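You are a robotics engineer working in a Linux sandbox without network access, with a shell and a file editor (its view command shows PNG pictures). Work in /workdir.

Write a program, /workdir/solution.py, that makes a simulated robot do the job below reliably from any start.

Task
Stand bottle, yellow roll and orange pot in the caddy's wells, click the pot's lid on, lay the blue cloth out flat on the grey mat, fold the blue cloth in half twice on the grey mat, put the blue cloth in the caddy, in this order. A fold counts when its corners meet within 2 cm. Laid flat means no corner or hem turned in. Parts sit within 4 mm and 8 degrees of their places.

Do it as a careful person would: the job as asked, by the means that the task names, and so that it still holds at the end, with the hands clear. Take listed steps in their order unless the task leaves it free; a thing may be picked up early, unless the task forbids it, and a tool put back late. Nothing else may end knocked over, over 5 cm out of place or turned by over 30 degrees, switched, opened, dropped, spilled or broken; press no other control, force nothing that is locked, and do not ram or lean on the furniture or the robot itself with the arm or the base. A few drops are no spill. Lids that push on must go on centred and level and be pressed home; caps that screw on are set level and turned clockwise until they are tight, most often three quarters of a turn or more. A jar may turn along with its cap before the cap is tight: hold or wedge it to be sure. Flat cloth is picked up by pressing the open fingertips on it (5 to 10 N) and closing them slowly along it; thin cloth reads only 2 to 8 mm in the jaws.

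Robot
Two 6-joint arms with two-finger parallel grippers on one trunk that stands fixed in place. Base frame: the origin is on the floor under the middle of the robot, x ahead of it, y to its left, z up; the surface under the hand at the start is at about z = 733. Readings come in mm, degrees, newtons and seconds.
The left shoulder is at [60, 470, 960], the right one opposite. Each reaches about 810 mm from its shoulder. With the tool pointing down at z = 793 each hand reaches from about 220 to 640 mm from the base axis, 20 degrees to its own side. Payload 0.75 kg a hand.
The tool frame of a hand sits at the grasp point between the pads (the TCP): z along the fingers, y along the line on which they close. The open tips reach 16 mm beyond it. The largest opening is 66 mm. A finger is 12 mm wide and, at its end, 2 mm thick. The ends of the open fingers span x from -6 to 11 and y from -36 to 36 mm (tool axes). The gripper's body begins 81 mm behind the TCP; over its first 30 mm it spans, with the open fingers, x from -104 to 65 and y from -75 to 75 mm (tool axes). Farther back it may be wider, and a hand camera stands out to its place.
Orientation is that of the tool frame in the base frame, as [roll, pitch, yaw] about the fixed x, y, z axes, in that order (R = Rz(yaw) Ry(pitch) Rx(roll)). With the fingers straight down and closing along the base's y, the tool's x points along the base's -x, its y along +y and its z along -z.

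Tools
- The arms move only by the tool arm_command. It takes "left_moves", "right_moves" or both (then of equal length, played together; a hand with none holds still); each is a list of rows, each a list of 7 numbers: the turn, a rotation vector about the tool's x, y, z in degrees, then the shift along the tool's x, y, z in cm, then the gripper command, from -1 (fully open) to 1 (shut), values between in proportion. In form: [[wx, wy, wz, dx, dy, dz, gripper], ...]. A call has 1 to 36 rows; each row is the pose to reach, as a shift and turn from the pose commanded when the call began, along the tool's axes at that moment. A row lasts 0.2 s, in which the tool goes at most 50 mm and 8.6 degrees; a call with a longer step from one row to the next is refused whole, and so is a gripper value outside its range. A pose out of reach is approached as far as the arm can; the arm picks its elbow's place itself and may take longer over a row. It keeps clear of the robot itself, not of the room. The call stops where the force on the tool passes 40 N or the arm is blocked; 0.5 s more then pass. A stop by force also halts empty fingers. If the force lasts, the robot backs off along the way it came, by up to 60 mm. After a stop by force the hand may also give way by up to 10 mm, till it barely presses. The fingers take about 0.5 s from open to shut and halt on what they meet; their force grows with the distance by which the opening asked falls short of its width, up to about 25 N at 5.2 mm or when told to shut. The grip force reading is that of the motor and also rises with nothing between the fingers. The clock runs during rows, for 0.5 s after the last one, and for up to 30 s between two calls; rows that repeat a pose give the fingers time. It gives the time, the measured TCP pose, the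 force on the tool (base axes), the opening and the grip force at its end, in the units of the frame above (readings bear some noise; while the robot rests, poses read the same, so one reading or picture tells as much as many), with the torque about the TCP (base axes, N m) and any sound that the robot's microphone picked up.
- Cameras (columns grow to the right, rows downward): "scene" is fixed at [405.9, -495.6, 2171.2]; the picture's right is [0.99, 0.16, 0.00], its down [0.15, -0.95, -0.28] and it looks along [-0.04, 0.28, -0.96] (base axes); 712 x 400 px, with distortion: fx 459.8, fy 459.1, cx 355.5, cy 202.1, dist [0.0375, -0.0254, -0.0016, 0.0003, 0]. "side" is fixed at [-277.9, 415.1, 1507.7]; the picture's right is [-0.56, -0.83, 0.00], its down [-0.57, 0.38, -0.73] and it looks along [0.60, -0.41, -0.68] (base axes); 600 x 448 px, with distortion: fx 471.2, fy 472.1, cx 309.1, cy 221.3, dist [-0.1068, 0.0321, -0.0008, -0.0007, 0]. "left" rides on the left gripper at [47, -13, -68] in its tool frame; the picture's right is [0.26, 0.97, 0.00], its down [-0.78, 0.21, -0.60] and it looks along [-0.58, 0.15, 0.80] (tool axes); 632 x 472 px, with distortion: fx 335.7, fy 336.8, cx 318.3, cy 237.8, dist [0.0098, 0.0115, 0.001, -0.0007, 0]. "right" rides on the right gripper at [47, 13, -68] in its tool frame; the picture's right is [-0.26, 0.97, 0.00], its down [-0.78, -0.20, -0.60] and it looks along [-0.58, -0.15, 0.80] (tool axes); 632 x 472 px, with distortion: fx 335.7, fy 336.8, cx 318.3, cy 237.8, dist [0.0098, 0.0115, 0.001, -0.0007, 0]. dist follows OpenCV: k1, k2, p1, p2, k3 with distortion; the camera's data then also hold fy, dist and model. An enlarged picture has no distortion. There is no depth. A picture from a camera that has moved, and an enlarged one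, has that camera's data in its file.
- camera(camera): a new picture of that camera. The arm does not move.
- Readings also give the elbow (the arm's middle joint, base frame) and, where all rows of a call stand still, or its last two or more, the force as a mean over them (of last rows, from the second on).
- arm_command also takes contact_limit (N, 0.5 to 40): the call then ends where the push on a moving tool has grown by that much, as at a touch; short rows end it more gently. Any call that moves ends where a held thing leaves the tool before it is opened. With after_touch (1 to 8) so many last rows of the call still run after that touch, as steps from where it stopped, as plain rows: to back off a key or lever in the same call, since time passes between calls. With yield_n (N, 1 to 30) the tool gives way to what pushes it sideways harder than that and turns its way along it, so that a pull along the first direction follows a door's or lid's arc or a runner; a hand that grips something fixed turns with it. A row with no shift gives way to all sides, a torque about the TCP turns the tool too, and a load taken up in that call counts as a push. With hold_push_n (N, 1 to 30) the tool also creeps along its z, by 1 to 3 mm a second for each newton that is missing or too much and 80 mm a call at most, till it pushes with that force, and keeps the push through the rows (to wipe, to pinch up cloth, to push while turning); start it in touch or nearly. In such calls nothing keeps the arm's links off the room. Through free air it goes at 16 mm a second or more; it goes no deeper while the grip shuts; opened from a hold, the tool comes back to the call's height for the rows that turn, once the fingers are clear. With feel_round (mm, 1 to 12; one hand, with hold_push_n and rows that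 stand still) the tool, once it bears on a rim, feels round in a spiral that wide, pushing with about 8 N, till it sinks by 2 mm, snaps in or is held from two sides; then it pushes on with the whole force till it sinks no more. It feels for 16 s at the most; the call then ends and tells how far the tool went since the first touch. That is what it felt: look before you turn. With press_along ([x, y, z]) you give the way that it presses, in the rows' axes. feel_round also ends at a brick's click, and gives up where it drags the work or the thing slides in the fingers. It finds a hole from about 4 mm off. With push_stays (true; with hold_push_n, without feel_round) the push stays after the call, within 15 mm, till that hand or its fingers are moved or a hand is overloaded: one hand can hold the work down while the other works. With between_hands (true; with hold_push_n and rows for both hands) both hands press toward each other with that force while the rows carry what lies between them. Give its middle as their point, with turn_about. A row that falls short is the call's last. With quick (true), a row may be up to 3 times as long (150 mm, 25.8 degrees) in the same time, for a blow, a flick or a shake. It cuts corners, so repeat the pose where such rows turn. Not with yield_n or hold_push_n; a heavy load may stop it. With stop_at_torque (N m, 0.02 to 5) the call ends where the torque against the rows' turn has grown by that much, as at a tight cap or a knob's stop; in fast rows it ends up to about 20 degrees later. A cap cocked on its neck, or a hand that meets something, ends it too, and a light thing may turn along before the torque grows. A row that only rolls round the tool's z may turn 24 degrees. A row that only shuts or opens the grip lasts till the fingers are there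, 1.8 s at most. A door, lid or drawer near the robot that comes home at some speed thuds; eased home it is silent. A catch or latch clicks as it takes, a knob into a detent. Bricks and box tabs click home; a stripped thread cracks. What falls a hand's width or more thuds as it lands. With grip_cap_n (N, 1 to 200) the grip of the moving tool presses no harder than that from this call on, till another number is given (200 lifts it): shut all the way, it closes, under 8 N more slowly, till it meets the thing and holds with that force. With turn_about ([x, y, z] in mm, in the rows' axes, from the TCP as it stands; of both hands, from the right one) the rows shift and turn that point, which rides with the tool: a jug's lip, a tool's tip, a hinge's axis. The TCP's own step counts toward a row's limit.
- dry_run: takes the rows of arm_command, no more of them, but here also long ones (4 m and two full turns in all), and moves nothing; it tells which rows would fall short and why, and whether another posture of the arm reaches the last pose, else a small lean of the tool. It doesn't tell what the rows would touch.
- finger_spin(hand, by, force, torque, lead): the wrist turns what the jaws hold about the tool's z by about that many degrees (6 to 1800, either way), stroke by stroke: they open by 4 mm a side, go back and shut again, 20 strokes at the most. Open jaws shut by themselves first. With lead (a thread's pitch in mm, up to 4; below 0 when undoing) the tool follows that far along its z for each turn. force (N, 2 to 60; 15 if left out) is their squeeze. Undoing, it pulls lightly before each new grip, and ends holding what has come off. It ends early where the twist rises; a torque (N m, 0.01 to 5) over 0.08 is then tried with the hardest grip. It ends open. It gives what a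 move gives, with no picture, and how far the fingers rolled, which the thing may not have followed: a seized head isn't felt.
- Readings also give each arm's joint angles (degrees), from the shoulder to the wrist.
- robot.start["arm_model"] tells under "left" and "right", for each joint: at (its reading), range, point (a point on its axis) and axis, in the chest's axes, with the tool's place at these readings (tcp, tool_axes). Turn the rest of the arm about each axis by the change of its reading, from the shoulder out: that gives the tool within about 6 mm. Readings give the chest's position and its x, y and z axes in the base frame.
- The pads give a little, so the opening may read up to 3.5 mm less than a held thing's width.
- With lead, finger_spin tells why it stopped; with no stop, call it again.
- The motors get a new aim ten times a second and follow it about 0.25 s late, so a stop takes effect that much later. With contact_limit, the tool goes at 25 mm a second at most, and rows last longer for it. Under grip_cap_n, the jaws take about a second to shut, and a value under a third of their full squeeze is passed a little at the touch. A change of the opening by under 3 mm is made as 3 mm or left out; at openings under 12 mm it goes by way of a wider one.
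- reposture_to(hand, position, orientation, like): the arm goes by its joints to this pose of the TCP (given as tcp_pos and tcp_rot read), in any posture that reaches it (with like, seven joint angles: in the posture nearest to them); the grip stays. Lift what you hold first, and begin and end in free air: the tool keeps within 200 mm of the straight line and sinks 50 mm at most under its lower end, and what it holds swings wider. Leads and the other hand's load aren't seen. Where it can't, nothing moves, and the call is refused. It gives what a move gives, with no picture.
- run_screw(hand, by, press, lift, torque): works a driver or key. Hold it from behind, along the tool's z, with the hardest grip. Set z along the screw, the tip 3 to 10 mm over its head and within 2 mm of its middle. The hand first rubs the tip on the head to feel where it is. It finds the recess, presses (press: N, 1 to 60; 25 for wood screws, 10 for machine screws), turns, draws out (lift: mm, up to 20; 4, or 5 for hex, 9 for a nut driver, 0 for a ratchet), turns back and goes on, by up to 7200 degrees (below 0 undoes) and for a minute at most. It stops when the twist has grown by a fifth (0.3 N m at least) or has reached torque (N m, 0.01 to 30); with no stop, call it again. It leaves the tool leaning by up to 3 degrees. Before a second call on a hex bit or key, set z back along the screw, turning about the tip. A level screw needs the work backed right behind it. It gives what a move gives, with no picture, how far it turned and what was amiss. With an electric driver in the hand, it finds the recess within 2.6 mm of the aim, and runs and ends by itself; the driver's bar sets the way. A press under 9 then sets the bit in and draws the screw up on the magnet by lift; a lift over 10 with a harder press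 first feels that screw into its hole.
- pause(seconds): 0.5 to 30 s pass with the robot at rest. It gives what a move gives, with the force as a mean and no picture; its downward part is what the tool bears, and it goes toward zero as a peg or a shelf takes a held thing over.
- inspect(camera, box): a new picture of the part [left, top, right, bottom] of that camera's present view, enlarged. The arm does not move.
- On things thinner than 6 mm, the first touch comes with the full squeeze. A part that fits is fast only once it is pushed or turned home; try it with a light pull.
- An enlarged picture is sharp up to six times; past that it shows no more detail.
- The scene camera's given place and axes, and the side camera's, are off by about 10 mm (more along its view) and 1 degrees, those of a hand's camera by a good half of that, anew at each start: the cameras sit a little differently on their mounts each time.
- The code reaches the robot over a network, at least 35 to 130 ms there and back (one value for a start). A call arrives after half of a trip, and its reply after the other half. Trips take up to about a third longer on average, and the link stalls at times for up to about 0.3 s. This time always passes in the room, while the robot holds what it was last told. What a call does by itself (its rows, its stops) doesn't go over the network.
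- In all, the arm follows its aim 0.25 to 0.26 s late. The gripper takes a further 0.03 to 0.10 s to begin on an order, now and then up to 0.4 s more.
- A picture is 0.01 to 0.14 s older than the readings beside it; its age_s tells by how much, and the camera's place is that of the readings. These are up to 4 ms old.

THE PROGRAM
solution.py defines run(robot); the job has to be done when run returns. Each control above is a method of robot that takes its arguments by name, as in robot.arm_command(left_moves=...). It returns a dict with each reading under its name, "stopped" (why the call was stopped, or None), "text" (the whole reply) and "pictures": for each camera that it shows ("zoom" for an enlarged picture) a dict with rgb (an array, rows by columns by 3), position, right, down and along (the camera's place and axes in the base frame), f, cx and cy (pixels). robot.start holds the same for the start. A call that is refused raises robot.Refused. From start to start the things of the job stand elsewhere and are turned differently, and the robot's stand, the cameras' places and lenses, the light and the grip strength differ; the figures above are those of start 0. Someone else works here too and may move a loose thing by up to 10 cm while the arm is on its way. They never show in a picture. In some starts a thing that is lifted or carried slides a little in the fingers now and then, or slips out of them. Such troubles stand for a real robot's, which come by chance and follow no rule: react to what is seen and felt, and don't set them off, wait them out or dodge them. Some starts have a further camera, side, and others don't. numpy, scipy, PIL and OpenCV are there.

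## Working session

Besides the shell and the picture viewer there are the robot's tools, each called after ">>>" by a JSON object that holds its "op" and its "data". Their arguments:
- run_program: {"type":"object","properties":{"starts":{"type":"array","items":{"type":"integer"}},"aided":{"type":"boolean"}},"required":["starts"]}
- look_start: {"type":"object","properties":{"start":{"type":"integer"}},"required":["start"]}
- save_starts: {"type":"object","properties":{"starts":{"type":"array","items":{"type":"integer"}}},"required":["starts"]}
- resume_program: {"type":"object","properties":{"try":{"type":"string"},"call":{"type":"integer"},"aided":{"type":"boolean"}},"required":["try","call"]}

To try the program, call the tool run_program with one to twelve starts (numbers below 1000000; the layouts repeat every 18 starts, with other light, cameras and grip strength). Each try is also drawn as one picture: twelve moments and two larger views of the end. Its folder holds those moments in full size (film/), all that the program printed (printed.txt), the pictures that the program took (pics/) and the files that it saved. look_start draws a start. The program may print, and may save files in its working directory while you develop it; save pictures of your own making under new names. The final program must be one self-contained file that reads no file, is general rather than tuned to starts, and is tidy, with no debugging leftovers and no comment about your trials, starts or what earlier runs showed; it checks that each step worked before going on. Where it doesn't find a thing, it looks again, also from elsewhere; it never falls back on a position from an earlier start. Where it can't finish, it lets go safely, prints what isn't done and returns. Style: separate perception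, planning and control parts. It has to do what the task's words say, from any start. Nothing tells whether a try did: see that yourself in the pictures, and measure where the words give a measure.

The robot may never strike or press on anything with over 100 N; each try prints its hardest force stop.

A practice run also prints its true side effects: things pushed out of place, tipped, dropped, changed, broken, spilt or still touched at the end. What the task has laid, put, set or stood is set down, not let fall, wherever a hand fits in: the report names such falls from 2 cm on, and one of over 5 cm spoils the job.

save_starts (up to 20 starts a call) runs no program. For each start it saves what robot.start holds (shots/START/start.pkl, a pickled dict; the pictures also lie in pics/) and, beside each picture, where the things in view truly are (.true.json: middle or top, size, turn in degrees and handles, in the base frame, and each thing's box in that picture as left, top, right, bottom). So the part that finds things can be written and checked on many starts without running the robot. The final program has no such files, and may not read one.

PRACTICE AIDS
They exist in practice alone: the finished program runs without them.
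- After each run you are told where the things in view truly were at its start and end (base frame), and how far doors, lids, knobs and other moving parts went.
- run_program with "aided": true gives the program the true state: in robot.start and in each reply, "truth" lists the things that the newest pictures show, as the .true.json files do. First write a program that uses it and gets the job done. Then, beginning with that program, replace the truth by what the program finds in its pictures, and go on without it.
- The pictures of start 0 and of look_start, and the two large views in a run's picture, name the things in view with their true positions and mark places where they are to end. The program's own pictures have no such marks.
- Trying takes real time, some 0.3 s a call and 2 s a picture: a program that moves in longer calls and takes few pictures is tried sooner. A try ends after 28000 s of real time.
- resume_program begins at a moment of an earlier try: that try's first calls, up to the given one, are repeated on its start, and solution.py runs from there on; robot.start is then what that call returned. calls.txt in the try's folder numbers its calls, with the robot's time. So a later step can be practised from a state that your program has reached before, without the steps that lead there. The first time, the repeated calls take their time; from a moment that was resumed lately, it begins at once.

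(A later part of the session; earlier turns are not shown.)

View /workdir/pics/m.png

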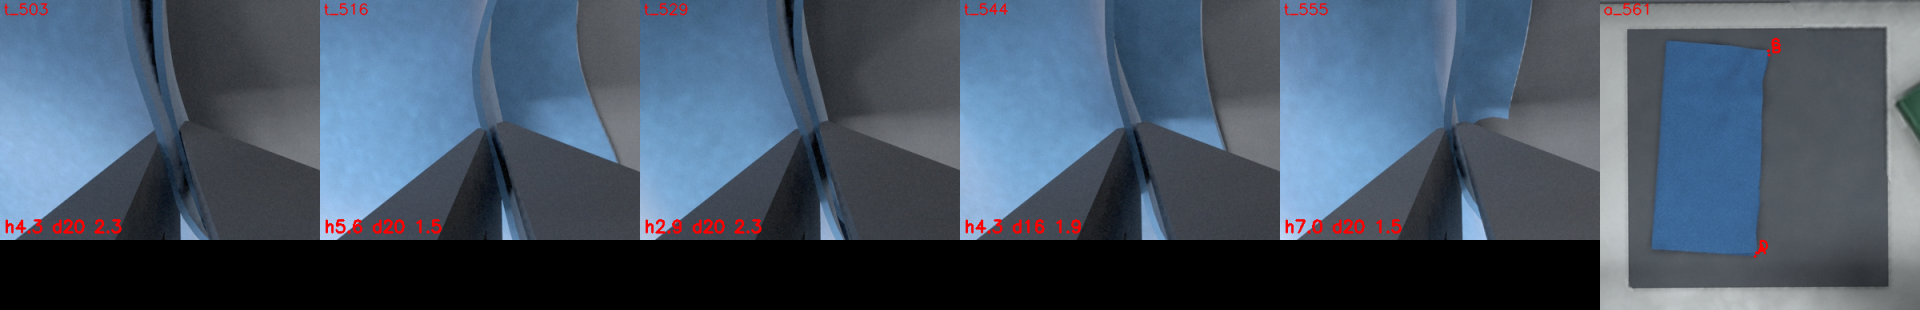

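```bash
cd /workdir; ls; wc -l src/*; cat build.py; cat src/45_cloth_planning.py
```

```text
build.py
cl.sh
dev
last.sh
m2.sh
montage.py
pics
runs
seq.sh
shots
solution.py
sp.sh
src
src_bak1
src_bak2
src_bak3
src_bak4
src_bak5
start0
    31 src/00_head.py
   208 src/10_geometry.py
   176 src/20_views.py
    49 src/22_colour.py
   170 src/25_calibration.py
   236 src/27_parts.py
   160 src/30_cloth_sight.py
   193 src/40_planning.py
   544 src/45_cloth_planning.py
   222 src/50_control.py
    62 src/60_setup.py
   329 src/70_parts.py
   229 src/80_cloth.py
    43 src/90_job.py
  2652 total
import glob,sys
src=''.join(open(f).read() for f in sorted(glob.glob('/workdir/src/*.py')))
open('/workdir/dev/sol.py','w').write(src)
if len(sys.argv)>1:
    src+=open('/workdir/dev/hooks.py').read()+open(sys.argv[1]).read()
open('/workdir/solution.py','w').write(src.rstrip()+'\n')
# =============================================================================
# Planning: holds on the cloth
# =============================================================================

HALF_SIDE = CLOTH_SIDE / 2
LAYER = 1.45
HEM_DEPTH = 14.0
CORNER_INSET = 17.0
SWEEP = 20.0
NO_PLAN = (np.inf, None)


def cheapest(plans):
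    """Of (cost, plan) pairs, the one that costs least."""
    return min(plans, key=lambda plan: plan[0], default=NO_PLAN)


def by_cost(plans):
    return sorted(plans, key=lambda plan: plan[0])


def tips_pose(tips, yaw, lean):
    pose = hand_pose(tips, yaw, lean)
    return shifted(pose, -pose[:3, :3] @ TIPS)


def holding_pose(arm, tips, yaw, lean, obstacles):
    """The hand with its tips at the point, leaning out as far as the arm's length and the wall ask."""
    outward = heading(arm.kinematics.azimuth(tips))
    for more in range(0, 91, 2):
        pose = tips_pose(tips, yaw, lean + more * outward)
        if arm.kinematics.reaches(pose, 14) and obstacles.wall_clearance(apply(pose, HAND_BODY)) > 10:
            return pose
    return within_reach(arm, tips_pose(tips, yaw, lean + 60 * outward))


class Jaws:
    """How open fingertips stand on the cloth, closing along the given way.

    At a hem of so many layers, the inner finger pins the cloth at the anchor, while the outer one,
    rolled down to the mat, closes on it from outside. On the cloth's face both close on the anchor.
    """

    def __init__(self, anchor, way, opening, layers=0, depth=0.0, loose=False):
        self.anchor, self.way, self.opening = anchor, way, opening
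        self.layers, self.depth, self.loose = layers, depth, loose

    @property
    def edge(self):
        """The point of the cloth's edge that the jaws take."""
        return self.anchor - self.depth * self.way

    def middle(self, opening):
        return self.anchor - (self.layers > 0) * self.way * opening / 2

    def roll(self, opening):
        return min(13.0, math.degrees(math.atan2(LAYER * self.layers, opening + 2)))

    def swept(self):
        """Points of the mat that the closing jaws clear of cloth."""
        patch = plan_grid((2, -22), (self.depth - 10, 22), 1.0).reshape(-1, 2)
        return apply(plan_pose(self.edge, bearing(self.way), CLOTH_Z), at_height(patch, 0))

    def wider(self):
        deeper = 2.0 * (self.layers > 0)
        return Jaws(self.anchor + deeper * self.way, self.way, self.opening + 4, self.layers, self.depth + deeper, self.loose)


class Pinch:
    """One hand's way of putting the jaws on the cloth."""

    def __init__(self, arm, jaws, yaw, lean):
        self.arm, self.jaws, self.yaw, self.lean = arm, jaws, yaw, lean

    def pose(self, z=CLOTH_Z, opening=None):
        jaws = self.jaws
        opening = jaws.opening if opening is None else opening
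        return tips_pose(at_height(jaws.middle(opening), z), self.yaw,
                         self.lean * heading(self.yaw) + jaws.roll(opening) * jaws.way)

    def closing_pose(self, opening):
        """The pose to aim at while pressing and closing: a pressing arm gives way along its reach and its lean."""
        drift = 6 * heading(self.arm.kinematics.azimuth(at_height(self.jaws.anchor, 0))) + 0.3 * self.lean * heading(self.yaw)
        closed = np.clip(2.5 - 2.5 * opening / self.jaws.opening, 0, 1)
        return shifted(self.pose(CLOTH_Z + 5, opening), at_height(-closed * drift, 0))

    def is_possible(self, obstacles):
        poses = (self.pose(CLOTH_Z - 10), self.pose(CLOTH_Z - 10, 0), self.pose(CLOTH_Z + 40))
        return (all(self.arm.kinematics.reaches(pose, 10) for pose in poses)
                and all(obstacles.hand_clearance(self.pose(CLOTH_Z, width), width + 10) > 5 for width in (self.jaws.opening, 0))
                and trunk_clearance(poses[0]) > 0)


def hem_jaws(cloth, point, along, layers=1, depth=HEM_DEPTH, loose=False):
    """Ways to set the jaws across the hem at the point, each with its cost."""
    inward = left_of(along) * np.sign(left_of(along) @ (cloth.centre - point))
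    ways = [(turn, heading(bearing(inward) + turn)) for turn in (0, 15, -15, 30, -30)]
    return [(0.8 * abs(turn), Jaws(cloth.entry(point, way, depth), way, depth + 13, layers, depth, loose)) for turn, way in ways]


def tip_jaws(cloth, tip, depth=17.0):
    return hem_jaws(cloth, tip.point, left_of(tip.inward), 1, depth)


def plan_pinches(arm, jaws_plans, facing, obstacles, most=40):
    """The cheapest pinches that the arm can make with such jaws, upright and facing that way if it may be."""
    plans = [(cost + 0.2 * abs(lean) + 0.012 * lean ** 2 + 0.15 * abs(wrap(yaw - facing)), Pinch(arm, jaws, yaw, lean))
             for cost, jaws in jaws_plans for yaw in (bearing(jaws.way) + 90, bearing(jaws.way) - 90)
             for lean in range(-36, 41, 4)]
    return list(itertools.islice((plan for plan in by_cost(plans) if plan[1].is_possible(obstacles)), most))


def plan_pair(lefts, rights, serves=lambda pinches: True):
    """The cost and the pinches of the cheapest pair that leaves room between the hands and serves its purpose."""
    pairs = by_cost((left[0] + right[0], (left[1], right[1])) for left in lefts for right in rights)
    roomy = (pair for pair in pairs if room_between([pinch.pose() for pinch in pair[1]]) > 10)
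    return next((pair for pair in itertools.islice(roomy, 25) if serves(pair[1])), NO_PLAN)


class Bar:
    """The edge by which one hand or both carry the cloth. Its way is square to it, with the left hand on its left."""

    CHANGES = range(-16, 29, 4)

    def __init__(self, pinches, obstacles, way=None):
        self.pinches, self.obstacles = pinches, obstacles
        self.arms = [pinch.arm for pinch in pinches]
        first, last = pinches[0].jaws.anchor, pinches[-1].jaws.anchor
        self.middle, self.length = (first + last) / 2, norm(last - first)
        self.way = bearing(last - first) + 90 if way is None else way
        self.room = np.inf

    def _hand(self, pinch, middle, z, way, change):
        """A hand's pose, leaning in by so much more than it did when it pinched, and how far it clears the table's things."""
        inward, turn = pinch.arm.side * heading(way - 90), wrap(pinch.yaw - self.way)
        lean = (pinch.jaws.layers > 0) * pinch.lean * heading(way + turn) + change * inward
        pose = holding_pose(pinch.arm, at_height(middle - self.length / 2 * inward, z), way + turn, lean, self.obstacles)
        return pose, self.obstacles.hand_clearance(pose, 30)

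    def poses(self, middle, z, way, beyond=0.0):
        """The hands' poses, in a posture that also serves so far on along the way; the least room is noted."""
        shift, hands, best = beyond * heading(way), {}, (-np.inf, None)
        for changes in sorted(itertools.product(self.CHANGES, repeat=len(self.arms)), key=lambda c: np.dot(c, c)):
            for key in set(zip(self.pinches, changes)) - set(hands):
                hands[key] = self._hand(key[0], middle + shift, z, way, key[1])
            poses, rooms = zip(*(hands[key] for key in zip(self.pinches, changes)))
            if min(rooms) > best[0]:
                best = max(best, (min(*rooms, room_between(poses) - 4), poses), key=lambda plan: plan[0])
            if best[0] > 8:
                break
        self.room = min(self.room, best[0])
        return {arm: shifted(pose, -at_height(shift, 0)) for arm, pose in zip(self.arms, best[1])}


def raised(stop, shift):
    return {arm: shifted(pose, shift) for arm, pose in stop.items()}


# =============================================================================
# Planning: spreading the cloth
# =============================================================================

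def flat_place(mat):
    """Where the middle of the spread cloth is to lie: within reach, clear of the wall, a side near both arms."""
    return mat.point(np.clip(445 - mat.centre[0], -22, 12), 22 if mat.centre[1] > 0 else -8)


def is_flat(quad, leeway):
    """Whether the outline is the whole cloth's; a leeway of 1 lets slight wrinkles pass."""
    return (quad.lengths.min() > CLOTH_SIDE - 7 - 5 * leeway and quad.skew < 4.5 + 4 * leeway
            and quad.blunt.max() < 6 + 2 * leeway and quad.waviness < 6 + 2 * leeway and quad.cloth.spread > 0.95)


def is_on_mat(cloth, mat):
    return np.abs(mat.local(cloth.outline)).max() < MAT_SIDE / 2


class Lay:
    """One turn at spreading: the cloth is pinched, hung up and laid down along a way, its lower edge trailing."""

    def __init__(self, kind, end, way, drop, drag, longest=0.0, backwards=False):
        self.kind, self.end, self.way, self.drop, self.longest = kind, end, way, drop, longest
        self.along = heading(way + 180 * backwards)
        self.start, self.top = end - (drop + drag) * self.along, MAT_Z + drop + 25
        self.pinches = None

    def by(self, pinches):
        self.pinches = pinches
        return self if pinches else None

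    def lifting(self, bar):
        """Up till the cloth hangs clear, and only then across."""
        over = np.array([min(bar.middle[0], 470), bar.middle[1]])
        return [bar.poses(bar.middle, 880, bar.way), bar.poses(over, self.top, bar.way + wrap(self.way - bar.way) / 2),
                bar.poses(self.start, self.top, self.way)]

    def landing(self, bar):
        return bar.poses(self.end, MAT_Z + 6, self.way, SWEEP * (self.along @ heading(self.way)))

    def stops(self, bar):
        touching, last = self.start + 65 * self.along, self.landing(bar)
        stops = [(self.start, self.top), (self.start, self.top - 15), (touching, self.top - 45),
                 ((touching + self.end) / 2 - 5 * self.along, MAT_Z + self.drop / 2 - 6)]
        return [bar.poses(xy, z, self.way) for xy, z in stops] + [raised(last, at_height(-14 * self.along, 6)), last]

    def is_possible(self, pinches, obstacles):
        bar = Bar(pinches, obstacles)
        self.landing(bar)
        return bar.room > 3


class SpreadPlanner:
    """Chooses the next turn from the cloth's outline.

    Trailed by any point, a cloth ends in a true corner. Laid by its head and by a point beside that
    corner, it lies in two unequal halves, and the greater one shows a whole hem. Laid by a hem it is spread.
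    Deep pinches would crease it and a pull across the threads would skew it, so there are none.
    """

    def __init__(self, arms, mat):
        self.arms, self.mat = arms, mat
        self.kinds, self.best, self.stalled, self.misses = [None], 0.0, 0, 0

    def plan(self, cloth, obstacles):
        self.cloth, self.obstacles, last = cloth, obstacles, self.kinds[-1]
        if last == "side" and not self.misses:
            self.stalled = 0 if cloth.spread > self.best + 0.03 else self.stalled + (1 if cloth.spread > 0.85 else 3)
        self.best = max(self.best, cloth.spread)
        choices = []
        if self.stalled < 6 and self.misses < 3:
            if cloth.spread > 0.6 or last == "slant":
                choices.append(self._by_side)
            if last and self.kinds[-2:] != ["slant", "slant"]:
                choices.append(self._by_slant)
        for choice in choices + [self._by_tip]:
            lay = choice()
            if lay:
                return lay
        raise Failure("the cloth lies out of both hands' reach")

    def note(self, lay, held):
        self.misses = 0 if held else self.misses + 1
        if held:
            self.kinds.append(lay.kind)
            if lay.kind != "side":
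                self.best, self.stalled = 0.0, 0

    def _pair(self, lay, holds):
        """The cost and the pinches for the lay, from two holds: each a point with its ways to set the jaws."""
        left, right = sorted(holds, key=lambda hold: -hold[0][1])
        return plan_pair(*(plan_pinches(arm, jaws, bearing(other[0] - point), self.obstacles)
                           for arm, (point, jaws), other in zip(self.arms, (left, right), (right, left))),
                         lambda pinches: lay.is_possible(pinches, self.obstacles))

    def _sides(self):
        """Pairs of corners between which a whole hem may run, each with the doubt about it."""
        cloth, sides = self.cloth, []
        for first, last in itertools.permutations(cloth.corners(150), 2):
            length, along = norm(last.point - first.point), unit(last.point - first.point)
            outside = (first.point - cloth.between(first, last)) @ left_of(along)
            crooked = np.abs(outside if cloth.spread > 0.75 else np.concatenate([outside[:50], outside[-50:], outside / 3])).max()
            if 225 < length < CLOTH_SIDE + 20 and crooked < 30:
                doubt = sum(0.5 * max(abs(corner.angle - 90) - 15, 0) for corner in (first, last))
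                doubt += 0.3 * abs(CLOTH_SIDE - length) + 0.7 * crooked
                if doubt < 25 or cloth.spread > 0.6:
                    sides.append((doubt + 0.2 * abs(wrap(bearing(along) + 90)), (first.point, last.point)))
        return by_cost(sides)

    def _by_side(self):
        best, backwards = NO_PLAN, self.stalled % 2 == 0 and self.cloth.spread > 0.75
        end = flat_place(self.mat) + (HALF_SIDE - HEM_DEPTH) * heading(self.mat.yaw + 180 * backwards)
        for doubt, (first, last) in self._sides():
            if doubt < best[0]:
                length, inset = norm(last - first), CORNER_INSET * unit(last - first)
                longest = 0.0 if length > CLOTH_SIDE - 14 else min(CLOTH_SIDE + 8, length + 45) - 2 * CORNER_INSET
                lay = Lay("side", end, self.mat.yaw, CLOTH_SIDE - HEM_DEPTH, 45, longest, backwards)
                cost, pinches = self._pair(lay, [(point, hem_jaws(self.cloth, point, unit(inset)))
                                                 for point in (first + inset, last - inset)])
                best = cheapest([best, (cost + doubt, lay.by(pinches))])
        return best[1]

    def _by_slant(self):
        """By a point far along a hem from a true corner, and by the end of the cloth opposite that corner."""
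        cloth, best, slants = self.cloth, NO_PLAN, []
        for corner, sense in itertools.product(cloth.corners(125), (1, -1)):
            hem, head = cloth.straight(corner, sense)[:150], cloth.farthest_from(corner.point)
            span = norm(head.point - corner.point)
            trailed = self.kinds[-1] != "tip" or corner.point[1] < head.point[1]
            if trailed and corner.angle > 55 and len(hem) > 55 and span > 275:
                doubt = 0.6 * max(abs(corner.angle - 90) - 8, 0) + 0.4 * (150 - len(hem)) + 0.3 * max(380 - span, 0)
                slants.append((doubt, (hem, head)))
        for doubt, (hem, head) in by_cost(slants):
            if doubt < best[0]:
                lay = Lay("slant", flat_place(self.mat) + (95, 30), 0.0, 265, 60)
                cost, pinches = self._pair(lay, [(hem[-12], hem_jaws(cloth, hem[-12], unit(hem[-1] - hem[8]))),
                                                 (head.point, tip_jaws(cloth, head, 18 + 4 * self.misses))])
                best = cheapest([best, (cost + doubt, lay.by(pinches))])
        return best[1]

    def _by_tip(self):
        """By the tip that looks most like a true corner; the right hand only brings the cloth into the left one's reach."""
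        cloth = self.cloth
        tips = cloth.corners() + [cloth.corner_at(index) for index in range(0, len(cloth.outline), 60)]
        for arm in self.arms:
            plans = by_cost((cost + 0.6 * abs(tip.angle - 85) + 0.2 * tip.point[1], pinch) for tip in tips for cost, pinch in
                            plan_pinches(arm, tip_jaws(cloth, tip, 17 + 3 * self.misses), bearing(tip.inward), self.obstacles, 1))
            pinches = [pinch for _, pinch in plans[:1 + self.misses // 2]][-1:]
            if pinches and arm.side > 0:
                return Lay("tip", np.array([390.0, min(self.mat.centre[1] + 430, 400)]), 90.0, 400, 105).by(pinches)
            if pinches:
                return Lay("tip", np.array([400.0, self.mat.centre[1] + 60]), 90.0, 200, 0).by(pinches)
        return None


# =============================================================================
# Planning: folding the cloth
# =============================================================================

def near_edge(mat):
    """How near to the robot cloth may lie on the mat with room for the hands before it."""
    return max(mat.centre[0] - 165, 295)


class Fold:
    """Both hands take the near side by its ends, draw the cloth in, and turn that side over on to the far one.

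    Layers that have met don't slide on each other, so the arch's height decides where the crease comes to lie.
    Sides and lifts are kept as pairs: for the left hand's end, then for the right hand's.
    """

    # Stops of the arch, by the layers held: how far before the target side the tips are, and how high.
    ARCHES = {1: ((132, 114), (90, 96), (53, 63), (28, 32), (13, 8)),
              2: ((138, 114), (98, 96), (64, 63), (42, 34), (26, 11))}
    DRAWN = (208, 140)
    DEPTHS = {1: HEM_DEPTH, 2: 28.0}
    INSIDE = 6.0

    def __init__(self, quad, layers, end, mat):
        self.quad, self.layers, self.end = quad, layers, end
        self.source, self.target = np.array(quad.side(3)), np.array(quad.side(1)[::-1])
        self.across = unit(self.target.mean(0) - self.source.mean(0))
        self.target += self.across * (near_edge(mat) + 10 + HALF_SIDE - self.target[:, 0].mean())
        self.lifts, self.pinches = np.zeros(2), None

    def plan(self, arms, obstacles):
        """Choose the pinches, the hands of the second fold with their slim sides together; whether there are any."""
        along, choices, second = unit(self.source[1] - self.source[0]), [], self.layers == 2
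        for end, (arm, corner, inward) in enumerate(zip(arms, self.source, (along, -along))):
            jaws = hem_jaws(self.quad.cloth, corner + CORNER_INSET * inward, inward, self.layers,
                            self.DEPTHS[self.layers], second and end == self.end)
            choices.append(plan_pinches(arm, jaws, bearing(inward) + 180 * second, obstacles))
        self.pinches = plan_pair(*choices, lambda pinches: self._is_possible(Bar(pinches, obstacles)))[1]
        return self.pinches is not None

    def _is_possible(self, bar):
        self.drawing_stops(bar), self.arch_stops(bar)
        return bar.room > 3

    @property
    def way(self):
        return bearing(self.target[1] - self.target[0]) + 90

    def outward(self, end):
        return unit(self.target[end] - self.target[1 - end])

    def _over_target(self, bar):
        """Where the bar's middle belongs on the target side, reckoned from the end whose corners matter most.

        The first fold leaves its upper layer a little inside at that end: the second one then takes
        both layers there, and the lower one has the longer way round the new crease.
        """
        edge = np.mean([pinch.jaws.edge for pinch in bar.pinches], 0)
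        inset = (edge - self.source[self.end]) @ unit(self.source[1 - self.end] - self.source[self.end])
        return self.target[self.end] - (inset + self.INSIDE * (self.layers == 1)) * self.outward(self.end)

    def drawing_stops(self, bar):
        back, height = self.DRAWN
        return [bar.poses(bar.middle, MAT_Z + 70, bar.way),
                bar.poses(self._over_target(bar) - back * self.across, MAT_Z + height, bar.way)]

    def arch_stops(self, bar):
        arch, stops = self.ARCHES[self.layers], []
        for back, height in arch:
            last = height == arch[-1][1]
            poses = bar.poses(self._over_target(bar) - back * self.across, MAT_Z + height, self.way, SWEEP * last)
            for pinch, corner, lift in zip(bar.pinches, self.source, self.lifts):
                deeper = (pinch.jaws.anchor - corner) @ heading(bar.way) - self.DEPTHS[self.layers]
                rise = (lift - deeper / 2) * (not last) * height / arch[0][1]
                poses[pinch.arm] = shifted(poses[pinch.arm], at_height(-deeper * self.across, rise))
            stops.append(poses)
        return stops

    def aim_again(self, cloth):
        """Take the target side from the outline of what still lies on the mat, where that shows it whole."""
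        along = unit(self.target[1] - self.target[0])
        side = cloth.line_near(self.target[0] + 25 * along, self.target[1] - 25 * along, 45)
        corners = []
        for point in self.target:
            point = crossing(side, (point, self.across))
            corners.append(crossing(side, cloth.line_near(point - 15 * self.across, point - 55 * self.across, 35)))
        if (abs(norm(corners[1] - corners[0]) - norm(self.target[1] - self.target[0])) < 20
                and all(abs(cloth.depth(corner)) < 12 for corner in corners)):
            self.target = np.array(corners)

    def follow(self, offsets):
        """Move the target's ends by what the hands' cameras saw: so far ahead and so far outward."""
        self.target = self.target + [ahead * heading(self.way) + out * self.outward(end)
                                     for end, (ahead, out) in enumerate(np.nan_to_num(offsets))]


def is_folded(quad, sides):
    """Whether the outline is that of even layers with such a length along x and along y."""
    excess = quad.lengths - np.tile(sides, 2)
    return -9 < excess.min() and excess.max() < 11 and quad.blunt.max() < 13 and quad.waviness < 10 and quad.skew < 8


def is_packed(quad):
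    """Whether the outline is still that of the twice folded cloth, after it has been handled."""
    return 0.21 < quad.cloth.spread < 0.3 and quad.blunt.max() < 18 and quad.waviness < 14


def uncovered_end(quad):
    """The end, 0 for left and 1 for right, at which a skew cloth's near half falls short of its far half."""
    near_right, far_right, far_left, near_left = quad.corners
    return int(norm(far_left - near_right) < norm(far_right - near_left))


class Turn:
    """Both hands slide the half-folded cloth a quarter round, which brings the given end of it before the robot."""

    def __init__(self, arms, quad, end, goal, obstacles):
        self.arms, self.obstacles = arms, obstacles
        self.start, self.goal, self.yaws, self.lean = quad.corners.mean(0), goal, (0, 0), 0
        self.yaw = bearing(quad.corners[0] - quad.corners[3]) + 90
        self.angle = (-93 if end else 93) - self.yaw
        far = np.clip(550 - goal[0], 35, 75)
        self.spots = (far, far / 2 - 142) if end else (142 - far / 2, -far)

    def poses(self, share):
        yaw, middle = self.yaw + share * self.angle, self.start + share * (self.goal - self.start)
        poses = {}
        for arm, spot, turn in zip(self.arms, self.spots, self.yaws):
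            tips = at_height(middle + spot * (1 + 0.02 * share) * heading(yaw + 90), CLOTH_Z)
            poses[arm] = holding_pose(arm, tips, yaw + turn, self.lean * heading(arm.kinematics.azimuth(tips)), self.obstacles)
        return poses

    def stops(self, count=25):
        return [self.poses(share) for share in np.linspace(0, 1, count)]

    def _cost(self, stance):
        self.yaws, self.lean = stance
        stops = self.stops(5)
        room = min(min(room_between(list(stop.values())), *(self.obstacles.hand_clearance(pose, 0) for pose in stop.values()),
                       *map(trunk_clearance, stop.values())) for stop in stops)
        wound = [np.array([arm.unwound(yaw_and_lean(stop[arm])[0], stop[arm]) for stop in stops]) for arm in self.arms]
        lean = max(norm(yaw_and_lean(pose)[1]) for stop in stops for pose in stop.values())
        return np.inf if room < 5 or np.abs(np.diff(wound)).max() > 90 else lean + self.lean - min(room, 20)

    def plan(self):
        """Choose how the hands stand to the cloth; whether they can make the turn."""
        stances = itertools.product(itertools.product(range(0, 360, 90), repeat=2), (8, 18))
        cost, (self.yaws, self.lean) = cheapest((self._cost(stance), stance) for stance in stances)
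        return cost < np.inf


def plan_turn(arms, quad, end, mat, obstacles):
    """A turn to the place nearest to the robot's middle that leaves room for the second fold."""
    def serves(middle):
        strip = Cloth(middle + rectangle(HALF_SIDE, HALF_SIDE / 2))
        return Fold(Quad(strip), 2, 0, mat).plan(arms, obstacles)

    for y in (0, 15, 30, 45, 60, -15):
        goal = np.array([near_edge(mat) + HALF_SIDE + 5, y])
        turn = Turn(arms, quad, end, goal, obstacles)
        if abs(y - mat.centre[1]) < 95 and serves(goal - (0, 12)) and turn.plan():
            return turn
    return None


# =============================================================================
# Planning: laying the folded cloth in the tray
# =============================================================================

class Stowing:
    """One hand takes the folded cloth by the corner where all layers join, and draws it in over a corner of the tray.

    The layers line up as they trail, and the rims open out the side corners.
    """

    DEPTH = 32.0
    HANGING = 195.0
    # Stops of the way in: how far beyond the tray's middle the tips are, and how high over its floor.
    WAY_IN = ((-150, 195), (-70, 150), (0, 85), (48, 40), (74, 16), (87, 8))

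    def __init__(self, pinch, caddy, way, obstacles):
        self.pinch, self.way, self.obstacles = pinch, way, obstacles
        self.bar = Bar([pinch], obstacles, bearing(-pinch.jaws.way))
        self.places = [caddy.point(TRAY_CENTRE, FLOOR_Z + height) + at_height(beyond * heading(way), 0)
                       for beyond, height in self.WAY_IN]

    def way_over(self):
        """Peel the cloth off the mat and carry it, hanging clear of all, to the outside of the tray."""
        bar, inward, start = self.bar, self.pinch.jaws.way, self.places[0][:2]
        high = self.obstacles.top(np.linspace(bar.middle + 90 * inward, start, 12), 60).max() + self.HANGING
        return [bar.poses(bar.middle + 30 * inward, MAT_Z + 70, bar.way), bar.poses(bar.middle + 90 * inward, high, bar.way),
                bar.poses(start, high, self.way)]

    def way_in(self):
        return [self.bar.poses(place[:2], place[2], self.way) for place in self.places]

    def cost(self):
        arm = self.pinch.arm
        poses = [stop[arm] for stop in self.way_in()]
        lean = max(norm(yaw_and_lean(pose)[1]) for pose in poses)
        turn = arm.unwound(yaw_and_lean(poses[0])[0], poses[0]) - arm.unwound(self.pinch.yaw, self.pinch.pose())
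        cramped = max(0.0, 2 - self.bar.room) + max(0.0, 7 - self.obstacles.wall_clearance(self.places[0][None]) / 10)
        return lean + 0.05 * abs(turn) + 0.03 * norm(self.places[0][:2] - self.bar.middle) + 5 * cramped


def plan_stowing(arm, quad, end, caddy, obstacles):
    """The easiest stowing that doesn't come from the side of the wells, or None."""
    corner = quad.corners[3 * end]
    jaws = hem_jaws(quad.cloth, corner, left_of(unit(quad.corners.mean(0) - corner)), 3, Stowing.DEPTH)[:1]
    wells = bearing(caddy.point((0, 0)) - caddy.point(TRAY_CENTRE))
    pinches = plan_pinches(arm, jaws, arm.kinematics.azimuth(at_height(corner, 0)), obstacles)
    each_way_round = {pinch.yaw: (cost, pinch) for cost, pinch in reversed(pinches)}.values()
    plans = [(cost, Stowing(pinch, caddy, wells + turn, obstacles)) for cost, pinch in each_way_round for turn in (45, -45)]
    return cheapest((cost + plan.cost(), plan) for cost, plan in plans)[1]


def overhang(cloth, caddy):
    """How far the cloth's outline goes beyond the tray's floor."""
    return np.abs(apply(inverse(caddy.pose), at_height(cloth.outline, 0))[:, :2] - TRAY_CENTRE).max() - TRAY_HALF


def plan_centring(arm, cloth, caddy, obstacles):
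    """Stops on which the shut fingertips slide the cloth to the middle of the tray, or None."""
    spots = at_height(np.linspace(cloth.centre, caddy.point(TRAY_CENTRE)[:2], 10), CLOTH_Z)
    ways = [[holding_pose(arm, spot, arm.kinematics.azimuth(spot) + turn, np.zeros(2), obstacles) for spot in spots]
            for turn in range(-90, 91, 30)]
    lack, way = cheapest((-min(obstacles.hand_clearance(pose, 0) for pose in way), way) for way in ways)
    return [{arm: pose} for pose in way] if lack < -3 else None
```

```bash
cd /workdir; cat src/80_cloth.py src/90_job.py
```

```text
# =============================================================================
# Control: holding the cloth
# =============================================================================

class ClothHands:
    """Pinching, carrying, stretching and letting go of the cloth."""

    PRESS = 8.0

    def __init__(self, rig):
        self.rig = rig

    @staticmethod
    def holds(arm):
        return arm.aim_opening < 1 and arm.opening > 0.8

    def _pinch(self, pinches):
        rig = self.rig
        rig.play({p.arm: [(p.arm.aim, p.jaws.opening)] for p in pinches})
        rig.touch_down({p.arm: p.pose() for p in pinches}, self.PRESS)
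        for rows in (9, 4, 4):
            tracks = {p.arm: [(p.closing_pose(width), width) for width in np.linspace(p.arm.opening, 0, rows + 1)[1:]]
                      for p in pinches}
            if rig.play(tracks, hold_push_n=self.PRESS):
                break
        rig.lift_off({p.arm: p.pose(CLOTH_Z + 32, 0) for p in pinches})

    def _left_behind(self, pinch):
        """Whether a lower layer still lies where the jaws have swept the hem away."""
        return pinch.jaws.loose and cloth_share(self.rig.hand_view(pinch.arm), pinch.jaws.swept()) > 0.2

    def pinch(self, pinches, attempts=3):
        """Take hold with each hand; where one of them can't, all let go."""
        self.rig.travel({p.arm: p.pose(CLOTH_Z + 40) for p in pinches}, height=880, opening=pinches[0].jaws.opening)
        for _ in range(attempts):
            empty = [p for p in pinches if not self.holds(p.arm)]
            self._pinch(empty)
            for p in empty:
                if not self.holds(p.arm):
                    p.jaws = p.jaws.wider()
                elif self._left_behind(p):
                    self.put_back(p, 8.0)
            if all(self.holds(p.arm) for p in pinches):
                return True
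        for p in pinches:
            self.put_back(p)
        return False

    def put_back(self, pinch, further=0.0):
        self.rig.go(pinch.arm, shifted(pinch.pose(CLOTH_Z + 4, 0), at_height(further * pinch.jaws.way, 0)),
                    speed=60, pressing=True)
        self.release([pinch.arm], -pinch.jaws.way)

    def carry(self, stops, speed=150.0, **options):
        """Go through stops that give a pose for each arm; whether the hands still hold the cloth."""
        arms = list(stops[0])
        if not self.rig.move({arm: [stop[arm] for stop in stops] for arm in arms}, speed=speed, rest=1, **options):
            self.rig.move(stops[-1], speed=speed, rest=1, **options)
        return all(map(self.holds, arms))

    def stretch(self, bar, middle, z, way, longest):
        """Draw the hands apart till the cloth holds them back, and leave the bar just that long."""
        rig, step, reached = self.rig, 7.0, None
        while bar.length < longest and all(map(self.holds, bar.arms)):
            bar.length += step
            rig.move(bar.poses(middle, z, way), speed=60, rest=1, pressing=True)
            before, reached = reached, norm(rig.left.tips - rig.right.tips)
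            if before is not None and reached - before < 0.45 * step:
                bar.length = reached - 1.0
                break

    def release(self, arms, along, sweep=SWEEP):
        """Open so that the held hem falls on along the way, then lift the fingers off."""
        steps = ((0.1, 0, 8), (0.25, 0, 16), (0.5, 0, 30), (0.5, 0, 30), (0.8, 3, 30), (1, 14, 30), (1, 45, 40))
        self.rig.play({arm: [(within_reach(arm, shifted(arm.aim, at_height(out * sweep * along, up))), width)
                             for out, up, width in steps] for arm in arms}, pressing=True)

    def lay(self, lay, obstacles):
        """Pinch the cloth, hang it up and lay it down; False if it couldn't be pinched."""
        if not self.pinch(lay.pinches, 2):
            return False
        bar = Bar(lay.pinches, obstacles, None if len(lay.pinches) == 2 else lay.pinches[0].yaw + 150)
        self.carry(lay.lifting(bar), speed=200)
        self.stretch(bar, lay.start, lay.top, lay.way, lay.longest)
        self.carry(lay.stops(bar), pressing=True)
        self.release(bar.arms, lay.along)
        return True

    def stow(self, stowing):
        """Take the pinched cloth to the tray and lay it down there."""
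        if self.carry(stowing.way_over(), speed=120):
            self.carry(stowing.way_in(), speed=70, pressing=True)
        self.release([stowing.pinch.arm], heading(stowing.way), 4.0)

    def slide(self, stops):
        """Slide the cloth along under the shut fingertips."""
        rig, arms = self.rig, list(stops[0])
        rig.travel(raised(stops[0], 40 * UP), height=880, opening=0)
        rig.touch_down(raised(stops[0], 2 * UP), 3.0)
        rig.play({arm: [(shifted(stop[arm], 7 * UP), 0) for stop in stops[1:]] for arm in arms}, hold_push_n=3.0)
        rig.lift_off({arm: shifted(arm.aim, 50 * UP) for arm in arms})


# =============================================================================
# Control: spreading, folding and stowing the cloth
# =============================================================================

class ClothWork:
    def __init__(self, rig, table):
        self.rig, self.table, self.mat, self.hands = rig, table, table.mat, ClothHands(rig)

    def look(self):
        """With the arms out of the way, find the cloth and the caddy."""
        rig, mat, table = self.rig, self.mat, self.table
        park(rig)
        table.cloth_posts = []
        table.follow_caddy()
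        low = np.array([205, table.caddy.point(TRAY_CENTRE)[1] - 160])
        high = mat.centre + (MAT_SIDE / 2 + WALL_BEYOND_MAT, 480)
        for camera in rig.fixed_views:
            cloth = find_cloth(table.zone_view((low, high), camera), low, high)
            if cloth:
                return self._sight(cloth.outline.min(0) - 30, cloth.outline.max(0) + 30, camera) or cloth
        raise Failure("the cloth was not found")

    def _sight(self, low, high, camera="scene"):
        view = self.rig.close_up(box_points((low[0], high[0]), (low[1], high[1]), (CLOTH_Z, CLOTH_Z), 1000), camera)
        return find_cloth(view, low, high)

    def spread(self, turns=30):
        planner = SpreadPlanner(self.rig.arms, self.mat)
        nearly = 0
        for _ in range(turns):
            cloth = self.look()
            if cloth.spread > 0.93:
                if is_flat(Quad(cloth), min(nearly / 3, 1.0)) and is_on_mat(cloth, self.mat):
                    return Quad(cloth)
                nearly += 1
            obstacles = self.table.obstacles()
            lay = planner.plan(cloth, obstacles)
            planner.note(lay, self.hands.lay(lay, obstacles))
        raise Failure("the cloth could not be laid flat")

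    def _follow(self, fold, bar):
        """Let the fold's target follow the corners that the hands' cameras see; how far they have gone."""
        offsets = np.array([find_corner(self.rig.hand_view(arm), fold.target[end], heading(fold.way), fold.outward(end))
                            for end, arm in enumerate(bar.arms)])
        fold.follow(offsets)
        return np.nan_to_num(offsets)

    def _fold(self, fold):
        """Make the fold, lifting it off and laying it anew while it drags the lower layer along; whether it came out even."""
        hands = self.hands
        if not hands.pinch(fold.pinches):
            return False
        bar = Bar(fold.pinches, self.table.obstacles())
        hands.carry(fold.drawing_stops(bar), speed=90)
        around = np.concatenate([fold.target + 50 * fold.across, fold.target - 75 * fold.across])
        cloth = self._sight(around.min(0) - 35, around.max(0) + 35)
        if cloth:
            fold.aim_again(cloth)
        for again in range(4):
            if again:
                hands.carry(fold.arch_stops(bar)[-2::-1], speed=100, pressing=True)
            hands.carry(fold.arch_stops(bar)[:-1], speed=100, pressing=True)
            aside = self._follow(fold, bar)[fold.end, 1]
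            hands.carry(fold.arch_stops(bar)[-1:], speed=60, pressing=True)
            dragged = self._follow(fold, bar)[:, 0]
            if dragged.mean() < 4 and abs(aside) < 6:
                break
            fold.lifts += 0.6 * max(dragged.mean(), 0)
        hands.release(bar.arms, heading(fold.way))
        return dragged.max() < 8

    def _folded(self, sides):
        quad = Quad(self.look())
        return quad if is_folded(quad, sides) else None

    def fold_twice(self, quad, end):
        """Fold the flat cloth in half, turn it and fold it again; the outline of the folded cloth if all came out even."""
        arms = self.rig.arms
        first = Fold(quad, 1, end, self.mat)
        quad = first.plan(arms, self.table.obstacles()) and self._fold(first) and self._folded((HALF_SIDE, CLOTH_SIDE))
        turn = quad and plan_turn(arms, quad, end, self.mat, self.table.obstacles())
        if not turn:
            return None
        self.hands.slide(turn.stops())
        quad = self._folded((CLOTH_SIDE, HALF_SIDE))
        second = quad and Fold(quad, 2, end, self.mat)
        if not (second and second.plan(arms, self.table.obstacles()) and self._fold(second)):
            return None
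        return self._folded((HALF_SIDE, HALF_SIDE))

    def stow(self, quad, end):
        """Lay the folded cloth in the tray; whether it lies wholly inside and is still folded."""
        table, hands, arm = self.table, self.hands, self.rig.right
        for _ in range(5):
            if overhang(quad.cloth, table.caddy) < 60:
                stops = plan_centring(arm, quad.cloth, table.caddy, table.obstacles())
                if stops:
                    hands.slide(stops)
            else:
                stowing = plan_stowing(arm, quad, end, table.caddy, table.obstacles())
                if not (stowing and is_on_mat(quad.cloth, self.mat)):
                    return False
                if hands.pinch([stowing.pinch]):
                    if table.caddy_stayed():
                        hands.stow(stowing)
                    else:
                        hands.put_back(stowing.pinch)
            quad = Quad(self.look())
            if not is_packed(quad):
                return False
            if overhang(quad.cloth, table.caddy) < 1:
                return True
        return False

    def pack(self, rounds=6):
        """Spread, fold and stow the cloth, beginning anew whenever a step comes out badly."""
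        for _ in range(rounds):
            quad = self.spread()
            end = uncovered_end(quad)
            quad = self.fold_twice(quad, end)
            if quad and self.stow(quad, end):
                return
            print("The cloth is not neatly folded; spreading it again")
        raise Failure("the cloth would not stay neatly folded")


# =============================================================================
# The job
# =============================================================================

def let_go(rig):
    """Set down whatever the hands hold where it is, and take them away."""
    for arm in rig.arms:
        arm.start_afresh(arm.command)
        if ClothHands.holds(arm):
            down = shifted(arm.aim, UP * (CLOTH_Z + 5 - arm.tips[2]))
            rig.go(arm, within_reach(arm, down), speed=60, contact_limit=12)
            rig.set_opening([arm], min(arm.opening + 25, FULL_OPENING), pressing=True)
    park(rig)


def pack_caddy(rig, undone):
    """Do the steps in their order, striking each off the list once it is seen to be done."""
    table = Table(rig, calibrate(rig))
    stower = Stower(rig, table)
    table.survey()
    for part in PARTS:
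        stower.stow(part)
        undone.remove(part.name)
    ClothWork(rig, table).pack()
    undone.remove("cloth")
    table.survey()
    for part in PARTS:
        undone.append(part.name)
        stower.stow(part)
        undone.remove(part.name)


def run(robot):
    rig, undone = Rig(robot), [part.name for part in PARTS] + ["cloth"]
    try:
        pack_caddy(rig, undone)
        print("The caddy is packed")
    except Exception as trouble:
        print(f"Stopped: {trouble}. Not in the caddy as asked: {', '.join(undone)}")
        try:
            let_go(rig)
        except robot.Refused as refusal:
            print(f"The hands could not be taken away: {refusal}")
```

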